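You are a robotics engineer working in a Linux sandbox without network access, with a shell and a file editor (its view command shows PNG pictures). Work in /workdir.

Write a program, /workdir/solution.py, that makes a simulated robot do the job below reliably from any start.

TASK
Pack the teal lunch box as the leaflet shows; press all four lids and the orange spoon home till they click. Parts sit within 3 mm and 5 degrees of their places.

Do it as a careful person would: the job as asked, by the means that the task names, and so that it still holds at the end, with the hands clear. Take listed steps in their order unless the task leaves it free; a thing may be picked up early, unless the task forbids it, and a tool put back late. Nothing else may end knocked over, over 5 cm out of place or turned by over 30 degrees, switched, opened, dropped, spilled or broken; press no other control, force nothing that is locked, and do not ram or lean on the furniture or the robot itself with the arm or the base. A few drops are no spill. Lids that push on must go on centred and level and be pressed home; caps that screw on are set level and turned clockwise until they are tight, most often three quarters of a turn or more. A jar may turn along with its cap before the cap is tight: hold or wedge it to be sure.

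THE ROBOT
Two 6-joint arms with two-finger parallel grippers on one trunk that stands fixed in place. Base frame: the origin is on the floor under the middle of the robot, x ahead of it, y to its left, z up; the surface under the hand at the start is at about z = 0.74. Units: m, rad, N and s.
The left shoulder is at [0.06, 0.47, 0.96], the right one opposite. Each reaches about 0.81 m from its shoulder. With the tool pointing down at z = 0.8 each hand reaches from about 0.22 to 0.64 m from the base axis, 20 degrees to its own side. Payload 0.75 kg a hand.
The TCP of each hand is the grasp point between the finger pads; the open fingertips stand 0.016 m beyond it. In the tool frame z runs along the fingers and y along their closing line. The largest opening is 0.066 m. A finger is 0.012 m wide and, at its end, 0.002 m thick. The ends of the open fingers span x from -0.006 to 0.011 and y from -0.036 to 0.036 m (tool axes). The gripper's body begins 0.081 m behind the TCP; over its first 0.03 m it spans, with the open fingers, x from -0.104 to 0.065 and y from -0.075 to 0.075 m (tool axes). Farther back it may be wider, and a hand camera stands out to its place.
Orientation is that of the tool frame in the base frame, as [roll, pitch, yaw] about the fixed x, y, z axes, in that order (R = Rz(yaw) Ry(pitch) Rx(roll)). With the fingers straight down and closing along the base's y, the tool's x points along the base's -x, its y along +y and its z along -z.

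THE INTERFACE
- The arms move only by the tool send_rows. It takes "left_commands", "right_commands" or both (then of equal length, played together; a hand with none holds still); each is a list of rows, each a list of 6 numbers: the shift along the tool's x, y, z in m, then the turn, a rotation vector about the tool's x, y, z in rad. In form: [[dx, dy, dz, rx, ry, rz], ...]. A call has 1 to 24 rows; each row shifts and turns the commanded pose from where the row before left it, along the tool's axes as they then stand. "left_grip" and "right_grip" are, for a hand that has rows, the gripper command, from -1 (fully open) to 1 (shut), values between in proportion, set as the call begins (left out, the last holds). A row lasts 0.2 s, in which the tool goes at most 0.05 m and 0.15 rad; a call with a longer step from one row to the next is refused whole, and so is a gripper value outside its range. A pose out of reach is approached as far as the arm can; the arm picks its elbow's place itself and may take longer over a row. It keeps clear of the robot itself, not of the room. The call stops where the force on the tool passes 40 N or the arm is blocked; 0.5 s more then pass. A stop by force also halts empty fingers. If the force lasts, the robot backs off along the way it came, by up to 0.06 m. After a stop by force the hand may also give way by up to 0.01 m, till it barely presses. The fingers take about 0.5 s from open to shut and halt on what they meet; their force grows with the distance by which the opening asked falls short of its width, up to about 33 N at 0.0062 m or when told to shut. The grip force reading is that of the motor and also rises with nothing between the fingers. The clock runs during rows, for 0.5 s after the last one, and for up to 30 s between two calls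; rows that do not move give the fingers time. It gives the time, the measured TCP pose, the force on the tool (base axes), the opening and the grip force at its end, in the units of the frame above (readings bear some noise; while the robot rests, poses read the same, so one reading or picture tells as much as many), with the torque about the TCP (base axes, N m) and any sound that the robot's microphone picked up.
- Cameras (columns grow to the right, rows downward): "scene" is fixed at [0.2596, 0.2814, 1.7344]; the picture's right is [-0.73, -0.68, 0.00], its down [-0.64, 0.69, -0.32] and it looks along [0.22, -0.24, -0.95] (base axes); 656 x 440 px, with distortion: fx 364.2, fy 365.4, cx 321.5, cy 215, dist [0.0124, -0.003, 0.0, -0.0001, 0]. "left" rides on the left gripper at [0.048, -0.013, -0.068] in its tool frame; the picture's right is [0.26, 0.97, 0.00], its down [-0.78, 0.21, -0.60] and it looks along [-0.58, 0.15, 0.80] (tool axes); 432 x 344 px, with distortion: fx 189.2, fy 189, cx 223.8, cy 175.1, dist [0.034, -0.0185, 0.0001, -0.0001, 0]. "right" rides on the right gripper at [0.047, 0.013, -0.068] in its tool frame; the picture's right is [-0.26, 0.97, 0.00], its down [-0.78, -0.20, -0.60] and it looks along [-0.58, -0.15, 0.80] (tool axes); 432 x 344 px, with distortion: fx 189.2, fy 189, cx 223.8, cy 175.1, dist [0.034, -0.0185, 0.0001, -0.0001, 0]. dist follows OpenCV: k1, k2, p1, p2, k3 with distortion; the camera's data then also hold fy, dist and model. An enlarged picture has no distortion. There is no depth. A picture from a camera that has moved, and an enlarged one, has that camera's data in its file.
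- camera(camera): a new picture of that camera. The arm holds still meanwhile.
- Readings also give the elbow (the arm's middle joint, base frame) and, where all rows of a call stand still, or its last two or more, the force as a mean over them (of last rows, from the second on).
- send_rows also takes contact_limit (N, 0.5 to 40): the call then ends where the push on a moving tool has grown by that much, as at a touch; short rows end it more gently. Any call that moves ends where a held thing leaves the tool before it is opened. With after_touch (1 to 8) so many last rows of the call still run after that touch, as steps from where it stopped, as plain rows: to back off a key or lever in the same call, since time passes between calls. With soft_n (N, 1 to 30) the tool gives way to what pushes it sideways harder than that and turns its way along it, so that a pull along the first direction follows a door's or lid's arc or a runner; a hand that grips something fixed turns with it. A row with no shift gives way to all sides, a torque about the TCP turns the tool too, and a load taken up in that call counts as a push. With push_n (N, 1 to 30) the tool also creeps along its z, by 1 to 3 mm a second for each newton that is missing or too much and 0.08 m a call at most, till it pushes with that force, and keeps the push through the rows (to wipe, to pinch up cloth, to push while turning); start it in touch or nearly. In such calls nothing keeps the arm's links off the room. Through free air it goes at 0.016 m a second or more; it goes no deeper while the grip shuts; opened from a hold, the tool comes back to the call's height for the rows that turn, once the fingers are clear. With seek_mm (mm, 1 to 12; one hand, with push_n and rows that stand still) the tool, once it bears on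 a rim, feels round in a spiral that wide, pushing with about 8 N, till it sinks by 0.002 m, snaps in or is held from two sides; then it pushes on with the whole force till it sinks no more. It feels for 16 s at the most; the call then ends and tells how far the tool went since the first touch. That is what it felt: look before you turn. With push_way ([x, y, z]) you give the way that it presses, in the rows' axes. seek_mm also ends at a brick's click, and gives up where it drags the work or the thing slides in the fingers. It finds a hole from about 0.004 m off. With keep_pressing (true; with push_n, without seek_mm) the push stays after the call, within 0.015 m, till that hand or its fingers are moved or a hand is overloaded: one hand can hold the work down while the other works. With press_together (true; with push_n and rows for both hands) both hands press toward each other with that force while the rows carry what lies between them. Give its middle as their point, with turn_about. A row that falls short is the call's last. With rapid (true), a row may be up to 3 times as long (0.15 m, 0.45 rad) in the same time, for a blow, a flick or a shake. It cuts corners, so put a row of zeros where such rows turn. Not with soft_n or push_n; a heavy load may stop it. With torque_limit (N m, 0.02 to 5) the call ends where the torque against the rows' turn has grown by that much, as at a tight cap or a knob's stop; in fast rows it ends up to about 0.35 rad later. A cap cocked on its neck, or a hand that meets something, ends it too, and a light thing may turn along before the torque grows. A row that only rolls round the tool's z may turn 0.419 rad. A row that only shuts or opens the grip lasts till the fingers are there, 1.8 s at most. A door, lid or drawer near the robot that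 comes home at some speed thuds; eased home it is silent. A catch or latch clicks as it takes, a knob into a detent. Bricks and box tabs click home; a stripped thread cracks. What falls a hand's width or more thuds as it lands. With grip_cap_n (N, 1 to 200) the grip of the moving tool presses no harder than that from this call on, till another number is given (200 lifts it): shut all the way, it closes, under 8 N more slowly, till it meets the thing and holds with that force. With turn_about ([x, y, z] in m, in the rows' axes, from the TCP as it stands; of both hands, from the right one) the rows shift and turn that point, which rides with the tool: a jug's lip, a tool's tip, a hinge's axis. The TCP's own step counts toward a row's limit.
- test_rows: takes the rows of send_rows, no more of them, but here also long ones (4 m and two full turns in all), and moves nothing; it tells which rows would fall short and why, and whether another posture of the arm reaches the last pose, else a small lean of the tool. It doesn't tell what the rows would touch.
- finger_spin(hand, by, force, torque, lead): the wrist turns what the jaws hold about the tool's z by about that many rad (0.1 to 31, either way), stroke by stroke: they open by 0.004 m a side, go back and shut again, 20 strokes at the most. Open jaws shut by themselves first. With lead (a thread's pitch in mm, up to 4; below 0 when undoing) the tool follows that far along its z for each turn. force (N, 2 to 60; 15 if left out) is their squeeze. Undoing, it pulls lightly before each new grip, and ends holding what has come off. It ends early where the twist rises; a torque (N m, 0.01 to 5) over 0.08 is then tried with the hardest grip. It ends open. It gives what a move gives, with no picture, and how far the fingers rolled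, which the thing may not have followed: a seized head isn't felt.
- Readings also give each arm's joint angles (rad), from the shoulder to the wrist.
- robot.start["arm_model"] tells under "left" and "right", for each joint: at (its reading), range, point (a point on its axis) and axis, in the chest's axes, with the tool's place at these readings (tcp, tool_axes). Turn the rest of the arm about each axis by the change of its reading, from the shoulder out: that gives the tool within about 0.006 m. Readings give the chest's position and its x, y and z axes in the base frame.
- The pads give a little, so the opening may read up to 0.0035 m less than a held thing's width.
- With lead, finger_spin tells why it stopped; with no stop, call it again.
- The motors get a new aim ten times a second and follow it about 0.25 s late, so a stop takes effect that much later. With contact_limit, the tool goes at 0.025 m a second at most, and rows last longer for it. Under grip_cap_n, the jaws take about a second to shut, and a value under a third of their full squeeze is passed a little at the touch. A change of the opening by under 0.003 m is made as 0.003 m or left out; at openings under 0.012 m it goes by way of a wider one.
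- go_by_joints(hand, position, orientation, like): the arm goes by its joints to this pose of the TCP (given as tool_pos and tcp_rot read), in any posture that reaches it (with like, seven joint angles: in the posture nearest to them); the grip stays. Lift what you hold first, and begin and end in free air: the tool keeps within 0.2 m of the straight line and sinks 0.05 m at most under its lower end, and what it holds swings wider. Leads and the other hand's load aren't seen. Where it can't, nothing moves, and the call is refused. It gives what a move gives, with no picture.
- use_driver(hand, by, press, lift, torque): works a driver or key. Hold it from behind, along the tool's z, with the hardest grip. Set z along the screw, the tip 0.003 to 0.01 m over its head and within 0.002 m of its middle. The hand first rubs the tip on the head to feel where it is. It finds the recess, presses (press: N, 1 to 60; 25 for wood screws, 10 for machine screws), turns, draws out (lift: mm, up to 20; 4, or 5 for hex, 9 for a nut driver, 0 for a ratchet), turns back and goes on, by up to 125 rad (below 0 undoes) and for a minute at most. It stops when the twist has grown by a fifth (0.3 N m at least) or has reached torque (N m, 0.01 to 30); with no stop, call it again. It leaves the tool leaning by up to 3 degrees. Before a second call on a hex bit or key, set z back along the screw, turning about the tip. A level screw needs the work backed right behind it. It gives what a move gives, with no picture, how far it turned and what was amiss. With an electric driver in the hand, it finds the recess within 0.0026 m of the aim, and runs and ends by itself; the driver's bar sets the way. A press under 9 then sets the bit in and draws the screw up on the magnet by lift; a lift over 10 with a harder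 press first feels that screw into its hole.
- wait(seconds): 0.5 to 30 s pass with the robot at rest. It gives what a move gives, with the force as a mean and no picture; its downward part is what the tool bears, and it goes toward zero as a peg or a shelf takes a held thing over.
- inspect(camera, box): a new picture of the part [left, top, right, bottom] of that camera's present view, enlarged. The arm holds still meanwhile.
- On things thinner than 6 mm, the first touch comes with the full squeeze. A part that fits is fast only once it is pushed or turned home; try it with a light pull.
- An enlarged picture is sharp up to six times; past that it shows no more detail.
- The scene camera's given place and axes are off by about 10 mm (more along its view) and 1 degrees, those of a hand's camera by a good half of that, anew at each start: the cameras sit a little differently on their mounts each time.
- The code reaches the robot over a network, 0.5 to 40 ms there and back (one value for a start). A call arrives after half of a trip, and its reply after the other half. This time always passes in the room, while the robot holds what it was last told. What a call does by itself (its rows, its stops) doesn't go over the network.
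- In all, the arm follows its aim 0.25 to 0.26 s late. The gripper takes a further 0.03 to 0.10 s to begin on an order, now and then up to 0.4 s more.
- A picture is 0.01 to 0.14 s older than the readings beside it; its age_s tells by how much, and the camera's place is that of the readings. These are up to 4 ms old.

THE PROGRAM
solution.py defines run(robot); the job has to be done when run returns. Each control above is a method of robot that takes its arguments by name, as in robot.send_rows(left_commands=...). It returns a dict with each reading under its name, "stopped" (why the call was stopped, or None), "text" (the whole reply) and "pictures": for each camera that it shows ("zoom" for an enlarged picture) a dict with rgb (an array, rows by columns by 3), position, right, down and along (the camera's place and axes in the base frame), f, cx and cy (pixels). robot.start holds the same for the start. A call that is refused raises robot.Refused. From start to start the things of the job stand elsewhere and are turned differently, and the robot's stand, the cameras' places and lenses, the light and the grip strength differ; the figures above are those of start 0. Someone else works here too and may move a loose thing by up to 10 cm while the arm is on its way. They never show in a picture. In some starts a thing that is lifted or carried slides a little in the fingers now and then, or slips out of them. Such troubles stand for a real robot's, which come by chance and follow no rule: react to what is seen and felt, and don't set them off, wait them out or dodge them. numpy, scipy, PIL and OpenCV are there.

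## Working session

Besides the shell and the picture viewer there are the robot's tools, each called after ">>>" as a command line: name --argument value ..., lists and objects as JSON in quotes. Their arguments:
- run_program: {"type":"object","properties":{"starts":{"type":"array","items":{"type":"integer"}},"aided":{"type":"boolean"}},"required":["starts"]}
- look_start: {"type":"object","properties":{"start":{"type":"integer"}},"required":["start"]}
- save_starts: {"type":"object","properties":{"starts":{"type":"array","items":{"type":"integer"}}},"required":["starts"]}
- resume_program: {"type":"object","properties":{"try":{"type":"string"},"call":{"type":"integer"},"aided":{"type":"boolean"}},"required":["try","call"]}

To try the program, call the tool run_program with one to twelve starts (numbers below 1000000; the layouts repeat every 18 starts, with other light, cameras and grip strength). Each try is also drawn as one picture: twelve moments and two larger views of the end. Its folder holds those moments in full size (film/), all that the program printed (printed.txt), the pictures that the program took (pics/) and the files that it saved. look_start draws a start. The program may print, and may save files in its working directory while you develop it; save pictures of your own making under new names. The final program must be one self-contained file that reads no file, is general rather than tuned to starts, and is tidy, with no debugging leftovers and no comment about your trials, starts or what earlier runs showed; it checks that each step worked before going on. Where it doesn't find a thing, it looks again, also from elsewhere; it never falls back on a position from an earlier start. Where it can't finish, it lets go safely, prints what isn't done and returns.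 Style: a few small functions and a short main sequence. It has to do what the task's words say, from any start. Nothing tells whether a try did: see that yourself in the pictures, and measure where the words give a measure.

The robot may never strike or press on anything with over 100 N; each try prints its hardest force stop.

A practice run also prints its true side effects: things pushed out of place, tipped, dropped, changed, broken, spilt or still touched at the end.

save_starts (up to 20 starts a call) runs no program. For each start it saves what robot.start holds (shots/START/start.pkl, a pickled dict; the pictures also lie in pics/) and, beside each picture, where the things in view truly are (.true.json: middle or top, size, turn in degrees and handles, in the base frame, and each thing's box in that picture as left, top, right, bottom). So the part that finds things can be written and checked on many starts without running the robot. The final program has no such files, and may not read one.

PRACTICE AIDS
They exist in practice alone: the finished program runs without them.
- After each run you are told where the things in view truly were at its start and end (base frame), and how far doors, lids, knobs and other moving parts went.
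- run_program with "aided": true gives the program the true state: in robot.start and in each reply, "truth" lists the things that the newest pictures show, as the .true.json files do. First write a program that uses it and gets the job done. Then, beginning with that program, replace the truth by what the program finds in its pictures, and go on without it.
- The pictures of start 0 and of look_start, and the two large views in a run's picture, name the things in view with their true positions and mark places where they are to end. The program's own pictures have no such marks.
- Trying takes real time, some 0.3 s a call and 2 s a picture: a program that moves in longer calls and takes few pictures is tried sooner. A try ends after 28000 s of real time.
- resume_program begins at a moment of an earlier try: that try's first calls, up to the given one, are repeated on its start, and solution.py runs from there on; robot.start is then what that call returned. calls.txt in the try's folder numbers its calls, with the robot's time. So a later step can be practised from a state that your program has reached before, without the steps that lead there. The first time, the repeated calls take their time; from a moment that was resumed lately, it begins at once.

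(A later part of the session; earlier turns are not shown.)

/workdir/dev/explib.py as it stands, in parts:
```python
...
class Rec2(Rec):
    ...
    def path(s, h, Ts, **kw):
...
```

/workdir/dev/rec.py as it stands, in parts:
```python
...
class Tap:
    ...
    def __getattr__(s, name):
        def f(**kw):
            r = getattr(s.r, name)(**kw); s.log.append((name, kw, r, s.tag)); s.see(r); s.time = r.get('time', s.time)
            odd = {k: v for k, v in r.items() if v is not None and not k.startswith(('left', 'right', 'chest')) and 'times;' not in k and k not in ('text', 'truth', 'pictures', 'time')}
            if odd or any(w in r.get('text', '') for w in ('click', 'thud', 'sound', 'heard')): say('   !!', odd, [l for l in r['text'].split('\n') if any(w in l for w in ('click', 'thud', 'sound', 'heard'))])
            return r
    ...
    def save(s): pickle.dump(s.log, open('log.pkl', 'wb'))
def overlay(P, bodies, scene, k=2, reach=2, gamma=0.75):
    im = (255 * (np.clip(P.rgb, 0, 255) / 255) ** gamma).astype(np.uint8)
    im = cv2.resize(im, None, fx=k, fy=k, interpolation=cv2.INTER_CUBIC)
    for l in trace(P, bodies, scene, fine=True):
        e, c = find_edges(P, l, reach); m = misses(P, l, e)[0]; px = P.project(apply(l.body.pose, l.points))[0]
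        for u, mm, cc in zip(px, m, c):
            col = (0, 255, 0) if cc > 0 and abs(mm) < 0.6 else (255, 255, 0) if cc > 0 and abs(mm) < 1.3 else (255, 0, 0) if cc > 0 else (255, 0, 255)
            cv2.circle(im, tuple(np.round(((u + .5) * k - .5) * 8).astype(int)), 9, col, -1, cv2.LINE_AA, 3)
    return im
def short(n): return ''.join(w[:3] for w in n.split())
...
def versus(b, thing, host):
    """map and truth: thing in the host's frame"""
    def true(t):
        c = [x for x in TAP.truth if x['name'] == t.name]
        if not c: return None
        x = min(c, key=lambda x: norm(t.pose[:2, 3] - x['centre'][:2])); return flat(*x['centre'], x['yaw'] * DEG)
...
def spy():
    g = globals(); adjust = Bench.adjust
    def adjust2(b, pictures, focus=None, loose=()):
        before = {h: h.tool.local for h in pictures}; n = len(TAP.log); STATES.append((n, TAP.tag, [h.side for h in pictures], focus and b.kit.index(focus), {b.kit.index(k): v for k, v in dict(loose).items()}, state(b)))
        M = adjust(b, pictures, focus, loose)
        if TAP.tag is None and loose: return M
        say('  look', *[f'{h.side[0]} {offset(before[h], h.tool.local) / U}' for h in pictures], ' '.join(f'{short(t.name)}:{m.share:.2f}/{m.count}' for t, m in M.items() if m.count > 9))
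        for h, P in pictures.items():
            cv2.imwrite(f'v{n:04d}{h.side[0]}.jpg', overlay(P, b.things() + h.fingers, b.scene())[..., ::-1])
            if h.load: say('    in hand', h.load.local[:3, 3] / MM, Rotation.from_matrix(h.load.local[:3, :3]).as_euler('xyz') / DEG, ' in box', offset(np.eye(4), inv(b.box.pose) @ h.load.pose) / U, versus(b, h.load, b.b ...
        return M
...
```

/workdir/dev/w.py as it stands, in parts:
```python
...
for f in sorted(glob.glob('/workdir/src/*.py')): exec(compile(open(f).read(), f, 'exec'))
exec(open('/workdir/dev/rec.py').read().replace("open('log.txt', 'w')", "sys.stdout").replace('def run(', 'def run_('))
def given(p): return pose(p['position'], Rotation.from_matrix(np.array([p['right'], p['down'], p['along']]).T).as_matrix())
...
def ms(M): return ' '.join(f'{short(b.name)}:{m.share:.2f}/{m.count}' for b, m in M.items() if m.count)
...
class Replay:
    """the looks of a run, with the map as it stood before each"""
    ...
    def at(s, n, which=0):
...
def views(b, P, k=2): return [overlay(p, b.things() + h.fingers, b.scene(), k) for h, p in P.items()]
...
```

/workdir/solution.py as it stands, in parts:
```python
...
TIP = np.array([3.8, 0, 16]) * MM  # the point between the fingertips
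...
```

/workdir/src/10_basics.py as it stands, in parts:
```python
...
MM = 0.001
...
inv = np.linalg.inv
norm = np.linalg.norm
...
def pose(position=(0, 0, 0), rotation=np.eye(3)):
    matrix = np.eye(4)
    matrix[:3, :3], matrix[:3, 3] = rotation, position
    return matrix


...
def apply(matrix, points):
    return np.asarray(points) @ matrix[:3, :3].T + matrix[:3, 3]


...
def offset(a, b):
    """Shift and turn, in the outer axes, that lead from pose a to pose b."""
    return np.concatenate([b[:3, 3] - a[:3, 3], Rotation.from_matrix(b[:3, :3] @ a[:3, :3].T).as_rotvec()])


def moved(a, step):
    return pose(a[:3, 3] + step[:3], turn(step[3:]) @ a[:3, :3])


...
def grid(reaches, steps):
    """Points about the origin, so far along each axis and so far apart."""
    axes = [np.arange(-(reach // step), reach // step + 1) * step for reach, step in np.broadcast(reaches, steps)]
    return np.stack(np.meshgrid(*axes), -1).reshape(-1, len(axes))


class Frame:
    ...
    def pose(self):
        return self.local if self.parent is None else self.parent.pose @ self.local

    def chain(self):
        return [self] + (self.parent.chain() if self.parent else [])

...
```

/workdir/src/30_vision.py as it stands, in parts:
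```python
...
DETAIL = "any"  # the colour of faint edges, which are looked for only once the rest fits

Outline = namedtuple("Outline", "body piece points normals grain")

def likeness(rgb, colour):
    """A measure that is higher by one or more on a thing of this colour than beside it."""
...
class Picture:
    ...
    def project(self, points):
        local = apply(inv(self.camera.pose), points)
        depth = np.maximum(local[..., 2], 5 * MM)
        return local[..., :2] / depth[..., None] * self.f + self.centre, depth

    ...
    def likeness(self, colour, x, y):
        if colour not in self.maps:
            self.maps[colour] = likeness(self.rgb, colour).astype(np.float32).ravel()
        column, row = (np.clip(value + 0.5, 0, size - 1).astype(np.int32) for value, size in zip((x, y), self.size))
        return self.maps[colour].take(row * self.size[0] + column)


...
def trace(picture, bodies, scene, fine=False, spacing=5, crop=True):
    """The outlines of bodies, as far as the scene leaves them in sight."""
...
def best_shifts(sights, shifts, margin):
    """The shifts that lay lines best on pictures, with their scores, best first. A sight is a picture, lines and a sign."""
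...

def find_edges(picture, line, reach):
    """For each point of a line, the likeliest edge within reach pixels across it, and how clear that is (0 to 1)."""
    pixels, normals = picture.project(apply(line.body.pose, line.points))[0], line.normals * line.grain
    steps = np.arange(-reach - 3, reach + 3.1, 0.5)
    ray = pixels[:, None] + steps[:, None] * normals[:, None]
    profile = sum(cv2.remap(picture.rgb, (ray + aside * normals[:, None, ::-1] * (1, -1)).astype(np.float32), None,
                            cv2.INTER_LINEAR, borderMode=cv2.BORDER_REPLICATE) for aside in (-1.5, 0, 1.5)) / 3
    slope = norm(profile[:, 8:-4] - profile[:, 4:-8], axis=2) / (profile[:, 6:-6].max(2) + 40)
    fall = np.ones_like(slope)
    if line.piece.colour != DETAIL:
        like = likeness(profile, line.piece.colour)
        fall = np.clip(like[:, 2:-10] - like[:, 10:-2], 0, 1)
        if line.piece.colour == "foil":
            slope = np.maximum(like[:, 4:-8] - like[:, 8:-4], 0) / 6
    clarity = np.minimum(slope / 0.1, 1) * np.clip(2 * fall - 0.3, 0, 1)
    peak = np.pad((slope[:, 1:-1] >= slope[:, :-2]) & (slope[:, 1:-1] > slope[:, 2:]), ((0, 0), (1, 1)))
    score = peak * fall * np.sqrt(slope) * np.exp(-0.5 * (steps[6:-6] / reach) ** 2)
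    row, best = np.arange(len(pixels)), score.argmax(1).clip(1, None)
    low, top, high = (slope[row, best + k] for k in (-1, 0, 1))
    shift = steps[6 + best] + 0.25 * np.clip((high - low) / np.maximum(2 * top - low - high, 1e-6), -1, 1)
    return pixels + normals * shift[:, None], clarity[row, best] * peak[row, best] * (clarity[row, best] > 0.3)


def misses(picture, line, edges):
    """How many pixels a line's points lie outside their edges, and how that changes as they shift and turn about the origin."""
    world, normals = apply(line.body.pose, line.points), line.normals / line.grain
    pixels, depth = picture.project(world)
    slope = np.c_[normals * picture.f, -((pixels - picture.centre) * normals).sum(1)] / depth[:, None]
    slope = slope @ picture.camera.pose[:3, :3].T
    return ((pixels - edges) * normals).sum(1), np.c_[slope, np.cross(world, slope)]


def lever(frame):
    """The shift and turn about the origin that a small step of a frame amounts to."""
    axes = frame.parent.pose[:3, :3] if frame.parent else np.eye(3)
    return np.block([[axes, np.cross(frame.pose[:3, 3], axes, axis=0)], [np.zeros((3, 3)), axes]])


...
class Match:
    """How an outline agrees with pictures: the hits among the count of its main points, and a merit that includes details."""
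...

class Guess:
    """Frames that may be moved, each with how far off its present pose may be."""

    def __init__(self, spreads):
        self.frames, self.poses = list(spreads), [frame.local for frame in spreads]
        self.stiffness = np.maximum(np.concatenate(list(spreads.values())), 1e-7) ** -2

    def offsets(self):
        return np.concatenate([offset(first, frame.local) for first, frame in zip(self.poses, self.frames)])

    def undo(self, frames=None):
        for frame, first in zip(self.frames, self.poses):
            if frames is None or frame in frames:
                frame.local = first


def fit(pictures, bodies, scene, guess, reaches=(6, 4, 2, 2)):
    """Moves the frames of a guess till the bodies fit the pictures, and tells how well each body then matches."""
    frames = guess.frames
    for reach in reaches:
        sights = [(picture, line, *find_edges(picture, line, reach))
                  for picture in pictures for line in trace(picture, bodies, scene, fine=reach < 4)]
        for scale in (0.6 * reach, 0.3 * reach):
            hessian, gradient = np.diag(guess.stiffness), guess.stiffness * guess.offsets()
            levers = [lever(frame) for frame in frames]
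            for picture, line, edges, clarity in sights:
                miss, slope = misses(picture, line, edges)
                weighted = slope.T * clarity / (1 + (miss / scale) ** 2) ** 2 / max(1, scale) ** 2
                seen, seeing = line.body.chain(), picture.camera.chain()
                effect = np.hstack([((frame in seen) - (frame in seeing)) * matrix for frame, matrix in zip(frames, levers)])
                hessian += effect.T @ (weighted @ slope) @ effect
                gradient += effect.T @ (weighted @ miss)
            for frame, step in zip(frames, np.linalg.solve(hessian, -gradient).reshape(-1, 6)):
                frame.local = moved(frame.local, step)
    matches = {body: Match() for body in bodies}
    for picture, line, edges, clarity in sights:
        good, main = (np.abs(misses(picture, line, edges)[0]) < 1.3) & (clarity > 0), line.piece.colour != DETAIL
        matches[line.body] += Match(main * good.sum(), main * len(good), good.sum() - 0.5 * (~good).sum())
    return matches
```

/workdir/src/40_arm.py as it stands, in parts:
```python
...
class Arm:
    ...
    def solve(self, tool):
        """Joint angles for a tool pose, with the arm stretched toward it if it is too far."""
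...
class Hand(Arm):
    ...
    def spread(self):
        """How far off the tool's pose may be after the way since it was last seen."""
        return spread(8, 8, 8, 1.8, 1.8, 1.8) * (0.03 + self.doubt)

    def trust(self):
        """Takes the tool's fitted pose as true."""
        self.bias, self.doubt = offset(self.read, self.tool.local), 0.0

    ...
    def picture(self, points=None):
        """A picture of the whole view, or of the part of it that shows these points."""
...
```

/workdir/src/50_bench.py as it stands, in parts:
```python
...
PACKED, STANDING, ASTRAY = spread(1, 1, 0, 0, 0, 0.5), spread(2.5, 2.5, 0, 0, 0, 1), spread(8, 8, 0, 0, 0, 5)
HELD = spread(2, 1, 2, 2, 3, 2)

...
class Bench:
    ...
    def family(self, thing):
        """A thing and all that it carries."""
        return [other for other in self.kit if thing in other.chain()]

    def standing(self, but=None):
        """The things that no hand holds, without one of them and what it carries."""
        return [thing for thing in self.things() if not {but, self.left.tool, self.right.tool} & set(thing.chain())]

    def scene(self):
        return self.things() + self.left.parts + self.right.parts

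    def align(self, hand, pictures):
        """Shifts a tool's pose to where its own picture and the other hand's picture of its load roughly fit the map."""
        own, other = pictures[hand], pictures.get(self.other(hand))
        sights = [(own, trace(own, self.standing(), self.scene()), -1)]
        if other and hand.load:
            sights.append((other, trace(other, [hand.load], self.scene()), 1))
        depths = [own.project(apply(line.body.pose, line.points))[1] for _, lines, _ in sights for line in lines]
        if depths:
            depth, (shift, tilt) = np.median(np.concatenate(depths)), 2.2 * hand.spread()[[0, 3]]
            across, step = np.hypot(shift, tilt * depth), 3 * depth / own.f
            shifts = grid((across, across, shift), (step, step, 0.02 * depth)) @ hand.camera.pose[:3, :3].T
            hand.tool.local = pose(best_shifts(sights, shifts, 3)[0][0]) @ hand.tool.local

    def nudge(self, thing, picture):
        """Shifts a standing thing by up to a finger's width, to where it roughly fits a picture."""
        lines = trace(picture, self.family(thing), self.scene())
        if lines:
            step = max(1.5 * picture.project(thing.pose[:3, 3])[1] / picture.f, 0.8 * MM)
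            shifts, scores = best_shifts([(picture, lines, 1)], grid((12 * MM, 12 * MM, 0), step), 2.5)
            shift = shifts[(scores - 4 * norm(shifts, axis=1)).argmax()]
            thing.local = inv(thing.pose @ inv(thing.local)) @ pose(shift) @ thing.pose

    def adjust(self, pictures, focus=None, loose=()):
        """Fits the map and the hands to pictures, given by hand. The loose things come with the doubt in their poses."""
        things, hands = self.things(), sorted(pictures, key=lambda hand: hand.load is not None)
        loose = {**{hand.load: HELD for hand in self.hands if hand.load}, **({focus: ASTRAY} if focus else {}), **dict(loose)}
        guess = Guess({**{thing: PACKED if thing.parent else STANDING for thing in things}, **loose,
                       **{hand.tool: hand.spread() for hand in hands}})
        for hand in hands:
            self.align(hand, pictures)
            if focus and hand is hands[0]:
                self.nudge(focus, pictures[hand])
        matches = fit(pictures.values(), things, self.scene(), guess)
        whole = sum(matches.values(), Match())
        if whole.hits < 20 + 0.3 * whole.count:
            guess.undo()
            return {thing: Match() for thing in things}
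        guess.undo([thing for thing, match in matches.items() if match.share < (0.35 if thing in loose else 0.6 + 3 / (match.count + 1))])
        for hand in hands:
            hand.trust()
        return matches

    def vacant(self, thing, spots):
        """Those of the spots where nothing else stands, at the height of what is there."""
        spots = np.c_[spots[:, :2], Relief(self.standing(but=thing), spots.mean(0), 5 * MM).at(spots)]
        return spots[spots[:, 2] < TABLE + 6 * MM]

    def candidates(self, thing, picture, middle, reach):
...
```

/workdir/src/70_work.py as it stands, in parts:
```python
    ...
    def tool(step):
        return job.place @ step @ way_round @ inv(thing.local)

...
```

View /workdir/pics/a.png

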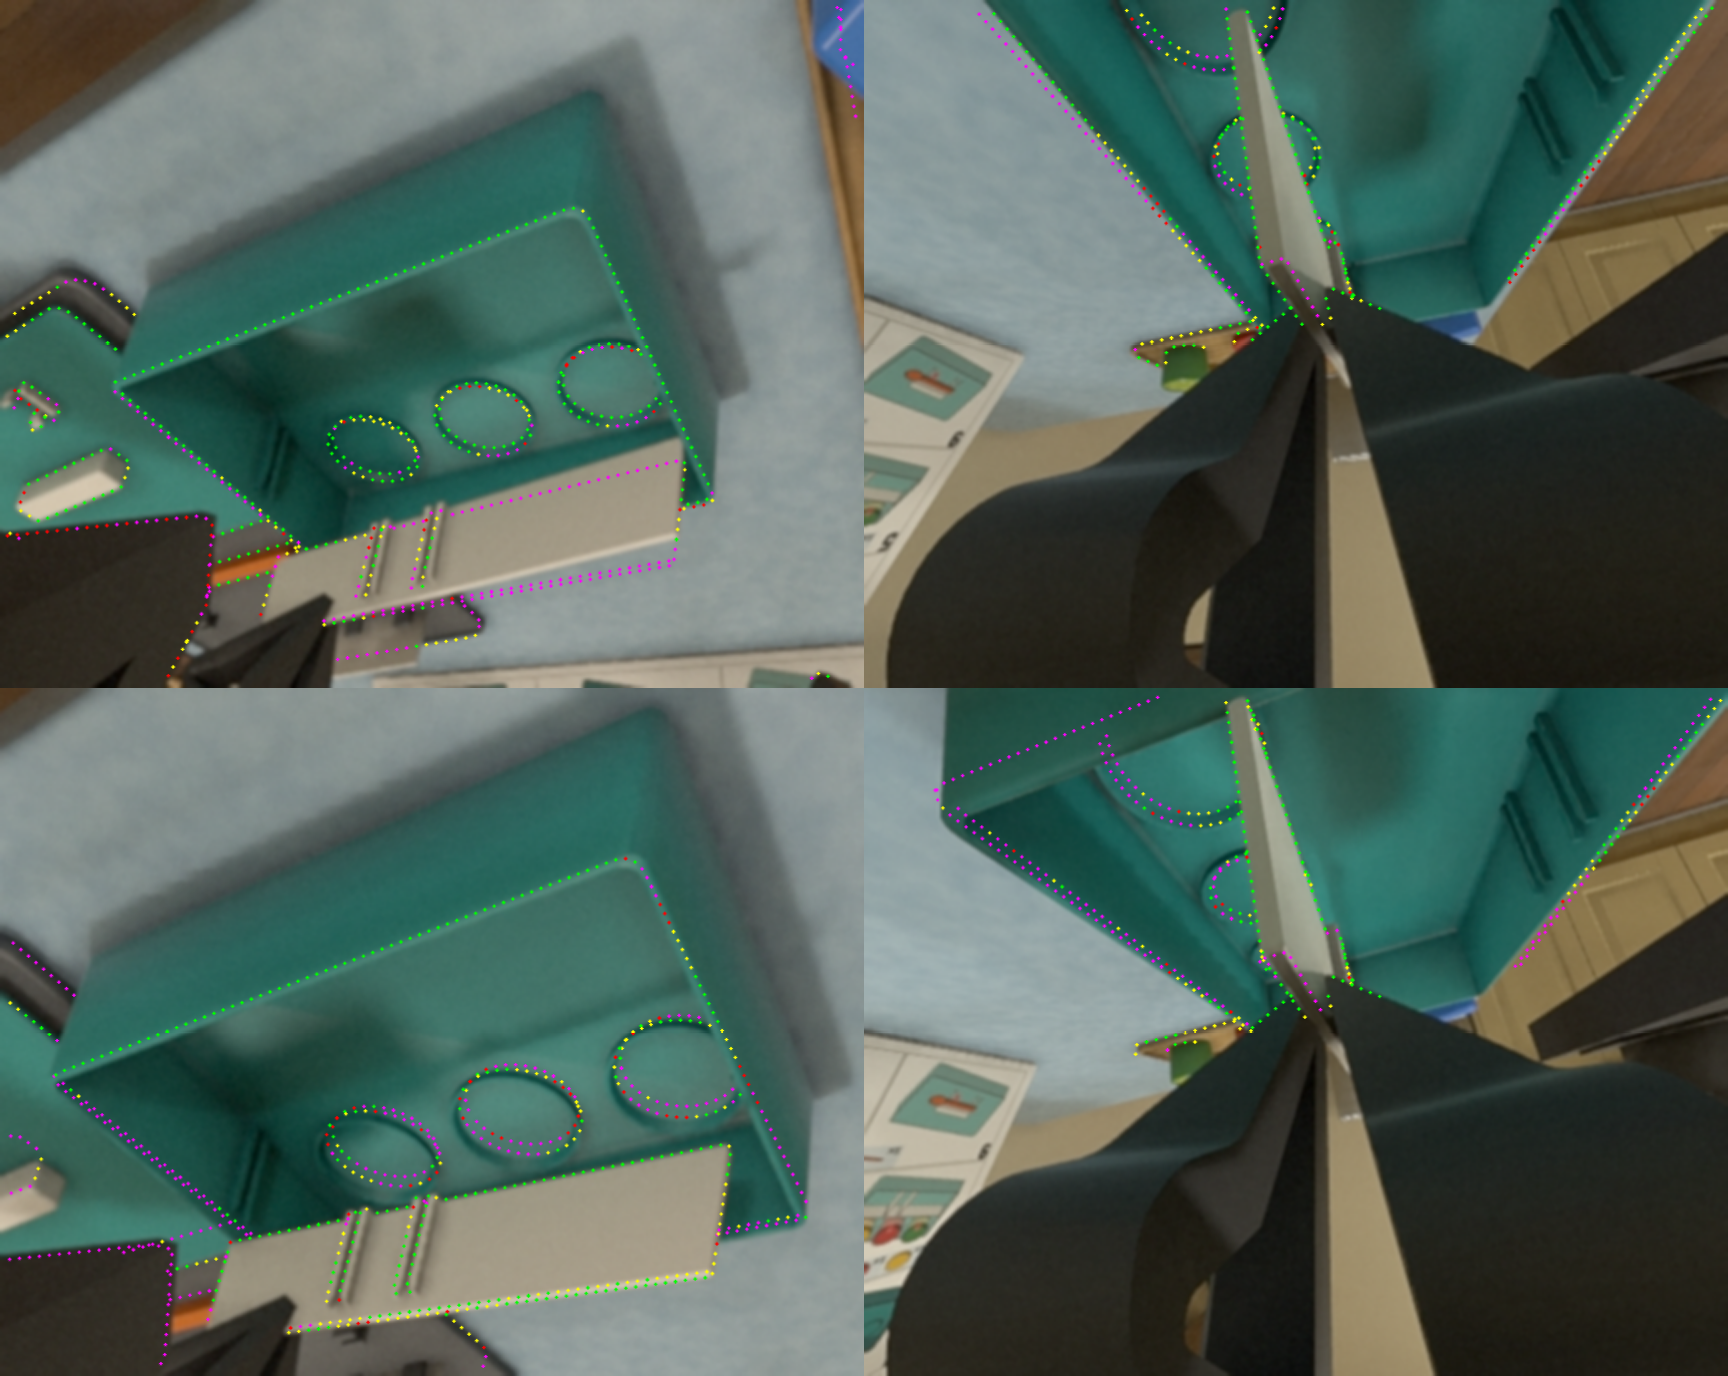

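```bash
cd /workdir; cp -r src /tmp/src_old; python3 - <<'EOF'
import re
s=open('src/30_vision.py').read()
a=s.index('def find_edges'); b=s.index('def lever')
s=s[:a]+'''def find_edges(picture, line, reach):
    """For each point of a line, how many pixels outside it the three likeliest edges lie, and how clear they are (0 to 1)."""
    pixels, normals = picture.project(apply(line.body.pose, line.points))[0], line.normals * line.grain
    steps = np.arange(-reach - 3.5, reach + 3.6, 0.5)
    ray = pixels[:, None] + steps[:, None] * normals[:, None]
    profile = sum(cv2.remap(picture.rgb, (ray + aside * normals[:, None, ::-1] * (1, -1)).astype(np.float32), None,
                            cv2.INTER_LINEAR, borderMode=cv2.BORDER_REPLICATE) for aside in (-1.5, 0, 1.5)) / 3
    slope = norm(profile[:, 8:-4] - profile[:, 4:-8], axis=2) / (profile[:, 6:-6].max(2) + 40)
    fall = np.ones_like(slope)
    if line.piece.colour != DETAIL:
        like = likeness(profile, line.piece.colour)
        fall = np.clip(like[:, 2:-10] - like[:, 10:-2], 0, 1)
        if line.piece.colour == "foil":
            slope = np.maximum(like[:, 4:-8] - like[:, 8:-4], 0) / 6
    low, top, high, fall = slope[:, :-2], slope[:, 1:-1], slope[:, 2:], fall[:, 1:-1]
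    clarity = np.minimum(top / 0.1, 1) * np.clip(2 * fall - 0.3, 0, 1)
    clarity *= (top >= low) & (top > high) & (clarity > 0.3)
    shifts = steps[7:-7] + 0.25 * np.clip((high - low) / np.maximum(2 * top - low - high, 1e-6), -1, 1)
    best = np.argsort(-clarity * np.sqrt(top) * np.exp(-0.5 * (steps[7:-7] / reach) ** 2))[:, :3]
    return np.take_along_axis(shifts, best, 1), np.take_along_axis(clarity, best, 1)


def sensitivity(picture, line):
    """By how many pixels a line's points move outward as they shift and turn about the origin."""
    world, normals = apply(line.body.pose, line.points), line.normals / line.grain
    pixels, depth = picture.project(world)
    slope = np.c_[normals * picture.f, -((pixels - picture.centre) * normals).sum(1)] / depth[:, None]
    slope = slope @ picture.camera.pose[:3, :3].T
    return np.c_[slope, np.cross(world, slope)]


'''+s[b:]
a=s.index('class Guess')
s=s[:a]+'''class Guess:
    """Frames that may be moved, each with how far off its present pose may be. Steps count in these spreads."""

    def __init__(self, spreads):
        self.frames, self.poses = list(spreads), [frame.local for frame in spreads]
        self.spreads = np.array(list(spreads.values()))

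    def offsets(self):
        steps = [offset(first, frame.local) for first, frame in zip(self.poses, self.frames)]
        return (steps / np.maximum(self.spreads, 1e-9) * (self.spreads > 0)).ravel()

    def slopes(self, sights):
        """By how many pixels the points of lines in pictures move outward with each step."""
        levers = [lever(frame) * spreads for frame, spreads in zip(self.frames, self.spreads)]
        return np.vstack([sensitivity(picture, line) @ np.hstack([
            ((frame in line.body.chain()) - (frame in picture.camera.chain())) * matrix
            for frame, matrix in zip(self.frames, levers)]) for picture, line in sights])

    def move(self, steps):
        for frame, step in zip(self.frames, steps.reshape(-1, 6) * self.spreads):
            frame.local = moved(frame.local, step)

    def undo(self, frames=None):
        for frame, first in zip(self.frames, self.poses):
            if frames is None or frame in frames:
                frame.local = first


def settle(slopes, edges, clarity, offsets, trials, scales):
    """Draws each trial step toward the edges that are near it. Gives the best one, and its stiffness."""
    for scale in scales:
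        misses = edges - (trials @ slopes.T)[..., None]
        weights = clarity / (1 + (misses / scale) ** 2) ** 2 / max(1, scale) ** 2
        weights *= weights == weights.max(-1, keepdims=True)
        stiffness = (slopes.T * weights.sum(-1)[:, None]) @ slopes + np.eye(len(offsets))
        pull = (weights * misses).sum(-1) @ slopes - offsets - trials
        trials = trials + np.linalg.solve(stiffness, pull[..., None])[..., 0]
    gains = (clarity / (1 + (edges - (trials @ slopes.T)[..., None]) ** 2)).max(-1).sum(-1)
    best = (gains - 0.5 * ((offsets + trials) ** 2).sum(-1)).argmax()
    return trials[best], stiffness[best]


def search(slopes, edges, clarity, offsets, scales, leaps):
    """The step that lays most points on edges. In a leap, points that lie on none are tried on those around them."""
    step, stiffness = settle(slopes, edges, clarity, offsets, np.zeros((1, len(offsets))), scales)
    for _ in range(leaps):
        misses = edges - (slopes @ step)[:, None]
        odds = np.cumsum(clarity * ((np.abs(misses) < 1.3) * clarity == 0).all(1, keepdims=True))
        rows, which = np.unravel_index(np.searchsorted(odds, odds[-1] * CHANCE.random(24)), edges.shape)
        ways = np.linalg.solve(stiffness, slopes[rows].T).T
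        ways *= (misses[rows, which] / ((ways * slopes[rows]).sum(1) + 0.01))[:, None]
        step, stiffness = settle(slopes, edges, clarity, offsets, step + np.vstack([0 * step, ways]), (3, 2, 1.4, 1))
    return step


def fit(pictures, bodies, scene, guess, rounds=((6, 0), (4, 0), (2, 0), (2, 0))):
    """Moves the frames of a guess till the bodies fit the pictures, and tells how well each body then matches.

    Each round has a reach in pixels and a number of leaps.
    """
    matches = {body: Match() for body in bodies}
    for reach, leaps in rounds:
        sights = [(picture, line) for picture in pictures for line in trace(picture, bodies, scene, fine=reach < 4)]
        if not sights:
            return matches
        edges, clarity = map(np.vstack, zip(*(find_edges(*sight, reach) for sight in sights)))
        slopes, offsets = guess.slopes(sights), guess.offsets()
        step, used = -offsets, slopes.any(0)
        step[used] = search(slopes[:, used], edges, clarity, offsets[used], min(reach, 8) * np.array([0.6, 0.4, 0.3]), leaps)
        guess.move(step)
    hits = ((np.abs(edges - (slopes @ step)[:, None]) < 1.3) & (clarity > 0)).any(1)
    for (_, line), good in zip(sights, np.split(hits, np.cumsum([len(line.points) for _, line in sights]))):
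        main = line.piece.colour != DETAIL
        matches[line.body] += Match(main * good.sum(), main * len(good), good.sum() - 0.5 * (~good).sum())
    return matches
'''
s=s.replace('''Outline = namedtuple''','''CHANCE = np.random.default_rng(0)

Outline = namedtuple''').replace('fits\n\nCHANCE','fits\nCHANCE')
open('src/30_vision.py','w').write(s)

s=open('src/50_bench.py').read()
a=s.index('    def align'); b=s.index('    def nudge')
s=s[:a]+'''    def align(self, hand, pictures, marks):
        """Shifts a tool's pose to where its picture of the marks, and the other hand's picture of its load, roughly fit."""
        own, other = pictures[hand], pictures.get(self.other(hand))
        sights = [(own, trace(own, marks, self.scene()), -1)]
        if other and hand.load:
            sights.append((other, trace(other, [hand.load], self.scene()), 1))
        depths = [own.project(apply(line.body.pose, line.points))[1] for _, lines, _ in sights for line in lines]
        if depths:
            depth, (shift, tilt) = np.median(np.concatenate(depths)), 2.4 * hand.spread()[[0, 3]]
            across, step = np.hypot(shift, tilt * depth), 3 * depth / own.f
            shifts = grid((across, across, shift), (step, step, 0.02 * depth)) @ hand.camera.pose[:3, :3].T
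            hand.tool.local = pose(best_shifts(sights, shifts, 3)[0][0]) @ hand.tool.local

'''+s[b:]
a=s.index('    def adjust'); b=s.index('    def vacant')
s=s[:a]+'''    def adjust(self, pictures, focus=None, loose=()):
        """Fits the map and the hands to pictures, given by hand. The loose things come with the doubt in their poses."""
        things, hands = self.things(), sorted(pictures, key=lambda hand: hand.load is not None)
        marks = [thing for thing in self.standing() if not focus or focus.chain()[-1] in thing.chain()]
        loose = {**{hand.load: HELD for hand in self.hands if hand.load}, **({focus: ASTRAY} if focus else {}), **dict(loose)}
        guess = Guess({**{thing: PACKED if thing.parent else STANDING for thing in things}, **loose,
                       **{hand.tool: hand.spread() for hand in hands}})
        for hand in hands:
            self.align(hand, pictures, marks)
            if focus and hand is hands[0]:
                self.nudge(focus, pictures[hand])
        matches = fit(pictures.values(), things, self.scene(), guess, ((24, 3), (10, 2), (3, 1), (2, 0)))
        whole = sum(matches.values(), Match())
        if whole.hits < 20 + 0.3 * whole.count:
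            guess.undo()
            return {thing: Match() for thing in things}
        for thing in things:
            match = sum((matches.get(member, Match()) for member in self.family(thing)), Match())
            if match.share < (0.35 if thing in loose else 0.6 + 3 / (match.count + 1)):
                guess.undo([thing])
        for hand in hands:
            hand.trust(np.clip(2.5 - 3.3 * whole.share, 0, 1))
        return matches

'''+s[b:]
s=s.replace('HELD = spread(2, 1, 2, 2, 3, 2)','HELD = spread(3, 1, 3, 2, 4, 2)')
open('src/50_bench.py','w').write(s)
s=open('src/40_arm.py').read()
s=s.replace('(0.03 + self.doubt)','(0.12 + self.doubt)').replace('''    def trust(self):
        """Takes the tool's fitted pose as true."""
        self.bias, self.doubt = offset(self.read, self.tool.local), 0.0''','''    def trust(self, doubt):
        """Takes the tool's fitted pose as true, with some doubt left."""
        self.bias, self.doubt = offset(self.read, self.tool.local), doubt''')
open('src/40_arm.py','w').write(s)
s=open('dev/rec.py').read()
s=s.replace("e, c = find_edges(P, l, reach); m = misses(P, l, e)[0]; px","e, c = find_edges(P, l, reach); j = (np.abs(e) + 99 * (c == 0)).argmin(1); m, c = e[np.arange(len(j)), j], c[np.arange(len(j)), j]; px")
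s=s.replace("and 'times;' not in k and","and 'times;' not in k and 'allow a turn' not in k and")
open('dev/rec.py','w').write(s)
EOF
./p <<'EOF'
from w import *
import w
R=Replay('012_start3')
ims=[]
for n in (52,58):
    b,jobs,P,f,loose=R.at(n)
    for k in range(2):
        t=time.process_time(); M=b.adjust(P,b.box); print(ms(M), versus(b,b.right.load,b.box), time.process_time()-t, [h.doubt for h in b.hands])
    for h in b.hands: print(h.side, h.bias/U)
    ims+=views(b,P)
save(ims)
EOF
```

```text
tealunbox:0.67/318 londiv:0.73/187 shodiv:0.17/8 shodiv:0.17/8 greguapot:0.33/5 redpotlid:0.00/2 bluicepac:0.73/11 lunboxlid:0.74/70 oraspo:0.50/14 boa:0.26/27 tra:0.52/44 true [-8.69 19.71 72.  ] yaw 4 tilt [2] map-true [33.86 -5.27  6.88] 0.2599864800000001 [np.float64(0.28266475644699174), np.float64(0.28266475644699174)]
tealunbox:0.66/320 londiv:0.72/187 shodiv:0.08/8 shodiv:0.08/8 greguapot:0.22/5 redpotlid:0.00/2 bluicepac:0.73/11 lunboxlid:0.75/69 oraspo:0.47/13 boa:0.84/45 tra:0.45/45 true [-8.69 19.71 72.  ] yaw 4 tilt [2] map-true [37.72 -5.87  7.83] 0.23828132800000001 [np.float64(0.22635983263598325), np.float64(0.22635983263598325)]
left [ 0.8  19.34 -0.07 -2.42  1.45  0.17]
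right [ -4.76 -17.34  -3.94  -2.2   -5.27   2.38]
tealunbox:0.56/344 londiv:0.81/225 greguapot:0.33/5 redpotlid:0.33/2 lunboxlid:0.31/28 oraspo:0.31/12 boa:0.75/12 tra:0.59/18 true [ 5.44 16.2  58.  ] yaw 2 tilt [4] map-true [ 0.94 -1.18  3.75] 0.23533785299999987 [np.float64(0.3423076923076924), np.float64(0.3423076923076924)]
tealunbox:0.76/343 londiv:0.90/225 greguapot:0.50/4 redpotlid:0.33/2 lunboxlid:0.76/29 oraspo:0.50/6 boa:0.73/11 tra:0.62/17 true [ 5.44 16.2  58.  ] yaw 2 tilt [4] map-true [ 0.28 -0.59  0.44] 0.22618059499999998 [np.float64(0.0), np.float64(0.0)]
left [-1.55 18.43 -1.71 -2.58  1.3   0.28]
right [-0.47 16.46 -4.83 -1.72 -2.78  2.83]
```

View /workdir/pics/a.png

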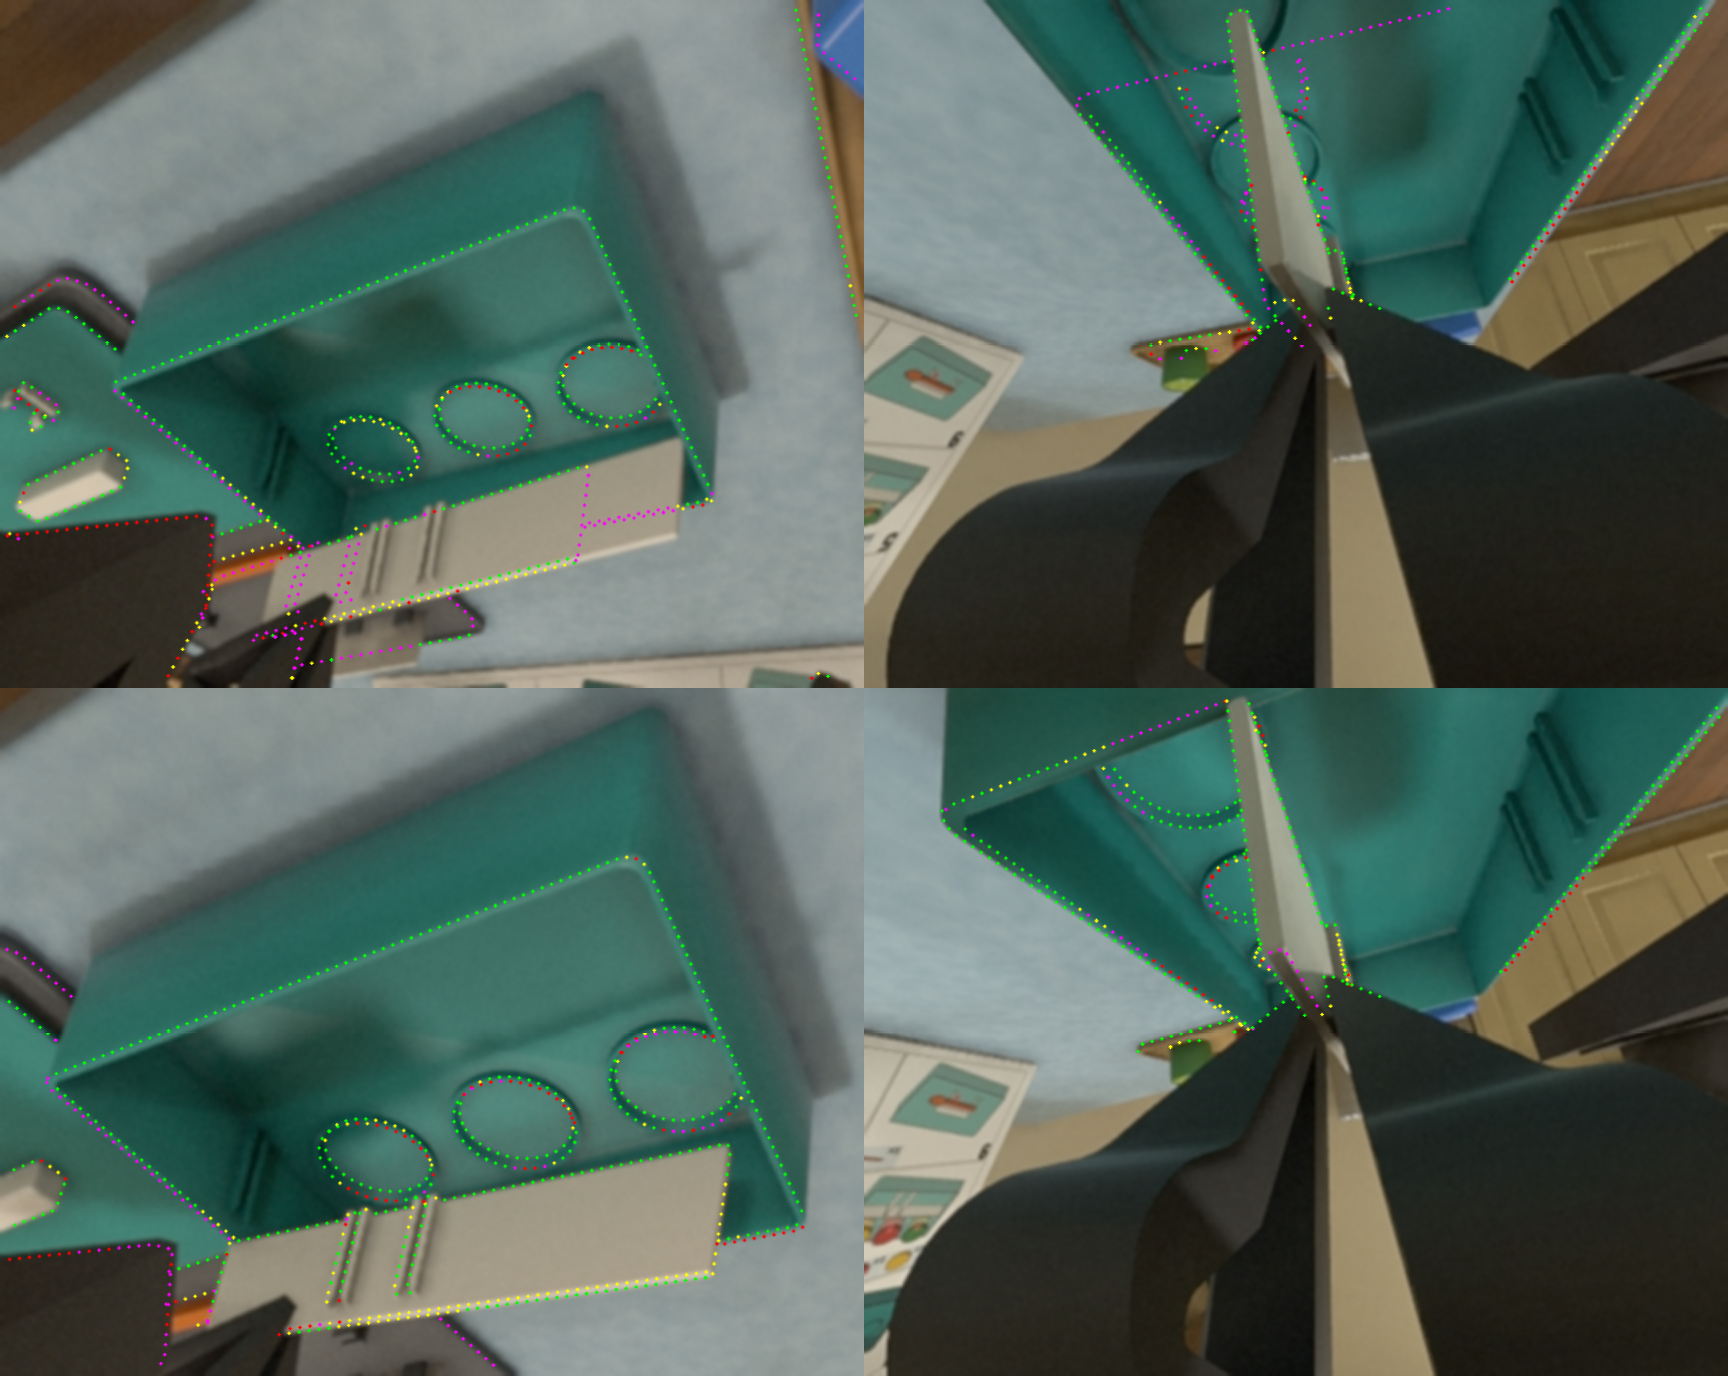

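```bash
cd /workdir; cat > dev/t3.py <<'EOF'
# capture-range benchmark: perturb the best fit of recorded looks, and see how often adjust comes back
from w import *
import w
def frames(b): return b.kit + [h.tool for h in b.hands]
def get(b): return [f.local.copy() for f in frames(b)]
def put(b, s):
    for f, l in zip(frames(b), s): f.local = l.copy()
def shake(b, P, rng, k, focus):
    for h in P:
        h.tool.local = moved(h.tool.local, k * rng.normal(size=6) * spread(7, 7, 6, 1.4, 1.4, 1.4)); h.doubt = 1.0
        if h.load: h.load.local = moved(h.load.local, k * rng.normal(size=6) * spread(1.5, .5, 1.5, .7, 2, .7))
    if focus is not None and focus.parent is not None or focus is not b.box and focus is not None:
        focus.local = moved(focus.local, k * rng.normal(size=6) * spread(2, 2, 0, 0, 0, 1.5))
def key(b, P, focus):
    load = b.left.load or b.right.load
    if load: return apply(inv(b.box.pose) @ load.pose, load.points)
    h = min(P, key=lambda h: norm(h.tool.pose[:3, 3] - focus.pose[:3, 3]))
    return apply(inv(focus.pose) @ h.tool.pose, TIP[None]) if focus.period > 1 else apply(inv(h.tool.pose), focus.pose[None, :3, 3])
def best_states(cases, path):
    out = pickle.load(open(path, 'rb')) if os.path.exists(path) else {}
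    rng = np.random.default_rng(1)
    for run, n in cases:
        if (run, n) in out: continue
        b, jobs, P, f, loose = Replay(run).at(n); f = f or b.box; best = (-1e9, get(b))
        for i in range(8):
            put(b, best[1]); shake(b, P, rng, 0.5 * (i > 0), f)
            b.adjust(P, f); M = b.adjust(P, f); m = sum(M.values(), Match()).merit
            if m > best[0]: best = (m, get(b))
        out[run, n] = best[1]
    pickle.dump(out, open(path, 'wb')); return out
def bench(cases, k=1, trials=8, path='/workdir/dev/best.pkl', verbose=True, keep=None):
    B = best_states(cases, path); rng = np.random.default_rng(2); allE = []; T = time.process_time(); bad = []; RR = {}
    for run, n in cases:
        if run not in RR: RR = {run: Replay(run)}
        b, jobs, P, f, loose = RR[run].at(n); f = f or b.box; put(b, B[run, n]); k0 = key(b, P, f); E = []; S = []
        v = versus(b, b.left.load or b.right.load, b.box) if b.left.load or b.right.load else ''
        for i in range(trials):
            put(b, B[run, n]); shake(b, P, rng, k, f); M = b.adjust(P, f)
            E.append(norm(key(b, P, f) - k0, axis=1).max() / MM); S.append(M[f].share)
            if E[-1] > 3 and keep and len(bad) < keep: bad += views(b, P)
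        allE += E
        if verbose: print(run, n, short(f.name), np.round(E, 1), np.round(S, 2), v[v.find('map-true'):])
    allE = np.array(allE); print(f'>1.5: {(allE > 1.5).mean():.3f}  >3: {(allE > 3).mean():.3f}  >6: {(allE > 6).mean():.3f} median {np.median(allE):.2f} cpu/each {(time.process_time() - T) / len(allE):.2f}')
    if bad: save(bad, 3 if len(bad) > 4 else 2)
def looks(run, held=None, tag=None):
    R = Replay(run); out = []
    for e in R.S:
        load = any(h['load'] is not None for h in e[-1]['hands'])
        if (held is None or held == load) and (tag is None or (e[1] and tag in e[1])) and (len(e) < 6 or e[3] is not None): out.append((run, e[0]))
    return list(dict.fromkeys(out))
EOF
./p <<'EOF'
from t3 import *
cases=[c for r in ('012_start0','012_start3','012_start7','012_start15') for c in looks(r,True)[:3]]
bench(cases, keep=6)
EOF
```

```text
012_start0 43 tealunbox [1.6 0.6 6.  2.9 0.4 5.8 4.7 2.3] [0.7  0.71 0.71 0.71 0.71 0.71 0.69 0.7 ] map-true [ 0.27  2.08 -0.54]
012_start0 49 tealunbox [5.2 1.9 4.3 3.9 1.  4.7 4.2 2.5] [0.65 0.69 0.69 0.68 0.69 0.67 0.68 0.68] map-true [-0.68 -1.76  2.81]
012_start0 55 tealunbox [2.8 4.2 0.5 5.6 4.7 0.4 0.2 1.4] [0.66 0.65 0.69 0.69 0.69 0.7  0.68 0.73] map-true [-1.86 -0.96  3.03]
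012_start3 52 tealunbox [ 9.8 18.   0.3  5.6  2.8 11.3 14.6  9.8] [0.55 0.54 0.73 0.72 0.73 0.66 0.56 0.77] map-true [28.31 -5.67  7.17]
012_start3 58 tealunbox [0.2 2.6 0.3 8.3 2.6 0.3 0.1 0.1] [0.77 0.74 0.75 0.57 0.75 0.76 0.77 0.77] map-true [ 0.39 -0.45  0.25]
012_start3 64 tealunbox [ 0.2  3.9  0.3  0.2 21.2  0.1  2.3  0.2] [0.68 0.59 0.68 0.68 0.61 0.68 0.68 0.69] map-true [ 1.05  0.25 -0.68]
012_start7 48 tealunbox [0.2 0.1 0.1 0.2 0.2 0.1 3.3 0.1] [0.7  0.7  0.7  0.71 0.7  0.69 0.71 0.71] map-true [-0.36 -0.69  0.21]
012_start7 54 tealunbox [0.1 0.1 0.1 0.2 2.2 0.1 0.3 0.1] [0.74 0.74 0.75 0.75 0.78 0.75 0.78 0.74] map-true [-0.79  0.32  0.9 ]
012_start7 60 tealunbox [ 0.1 16.7  0.2 18.6  0.1  0.2  0.1  0.2] [0.75 0.55 0.77 0.56 0.75 0.75 0.77 0.75] map-true [-1.37  0.41  0.42]
012_start15 47 tealunbox [ 0.2 20.6  0.3  4.5  2.8  0.2  5.9 21.3] [0.88 0.67 0.88 0.8  0.89 0.88 0.84 0.67] map-true [-0.07 -0.51  0.3 ]
012_start15 53 tealunbox [0.3 0.  0.1 0.1 0.3 3.5 0.  0.1] [0.89 0.89 0.91 0.88 0.9  0.87 0.9  0.9 ] map-true [-0.19 -1.01  0.89]
012_start15 59 tealunbox [0.2 0.4 5.8 0.3 0.3 9.4 6.2 0.2] [0.83 0.81 0.77 0.84 0.84 0.75 0.64 0.83] map-true [ 0.55 -1.4   1.08]
>1.5: 0.448  >3: 0.323  >6: 0.135 median 0.39 cpu/each 0.40
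```

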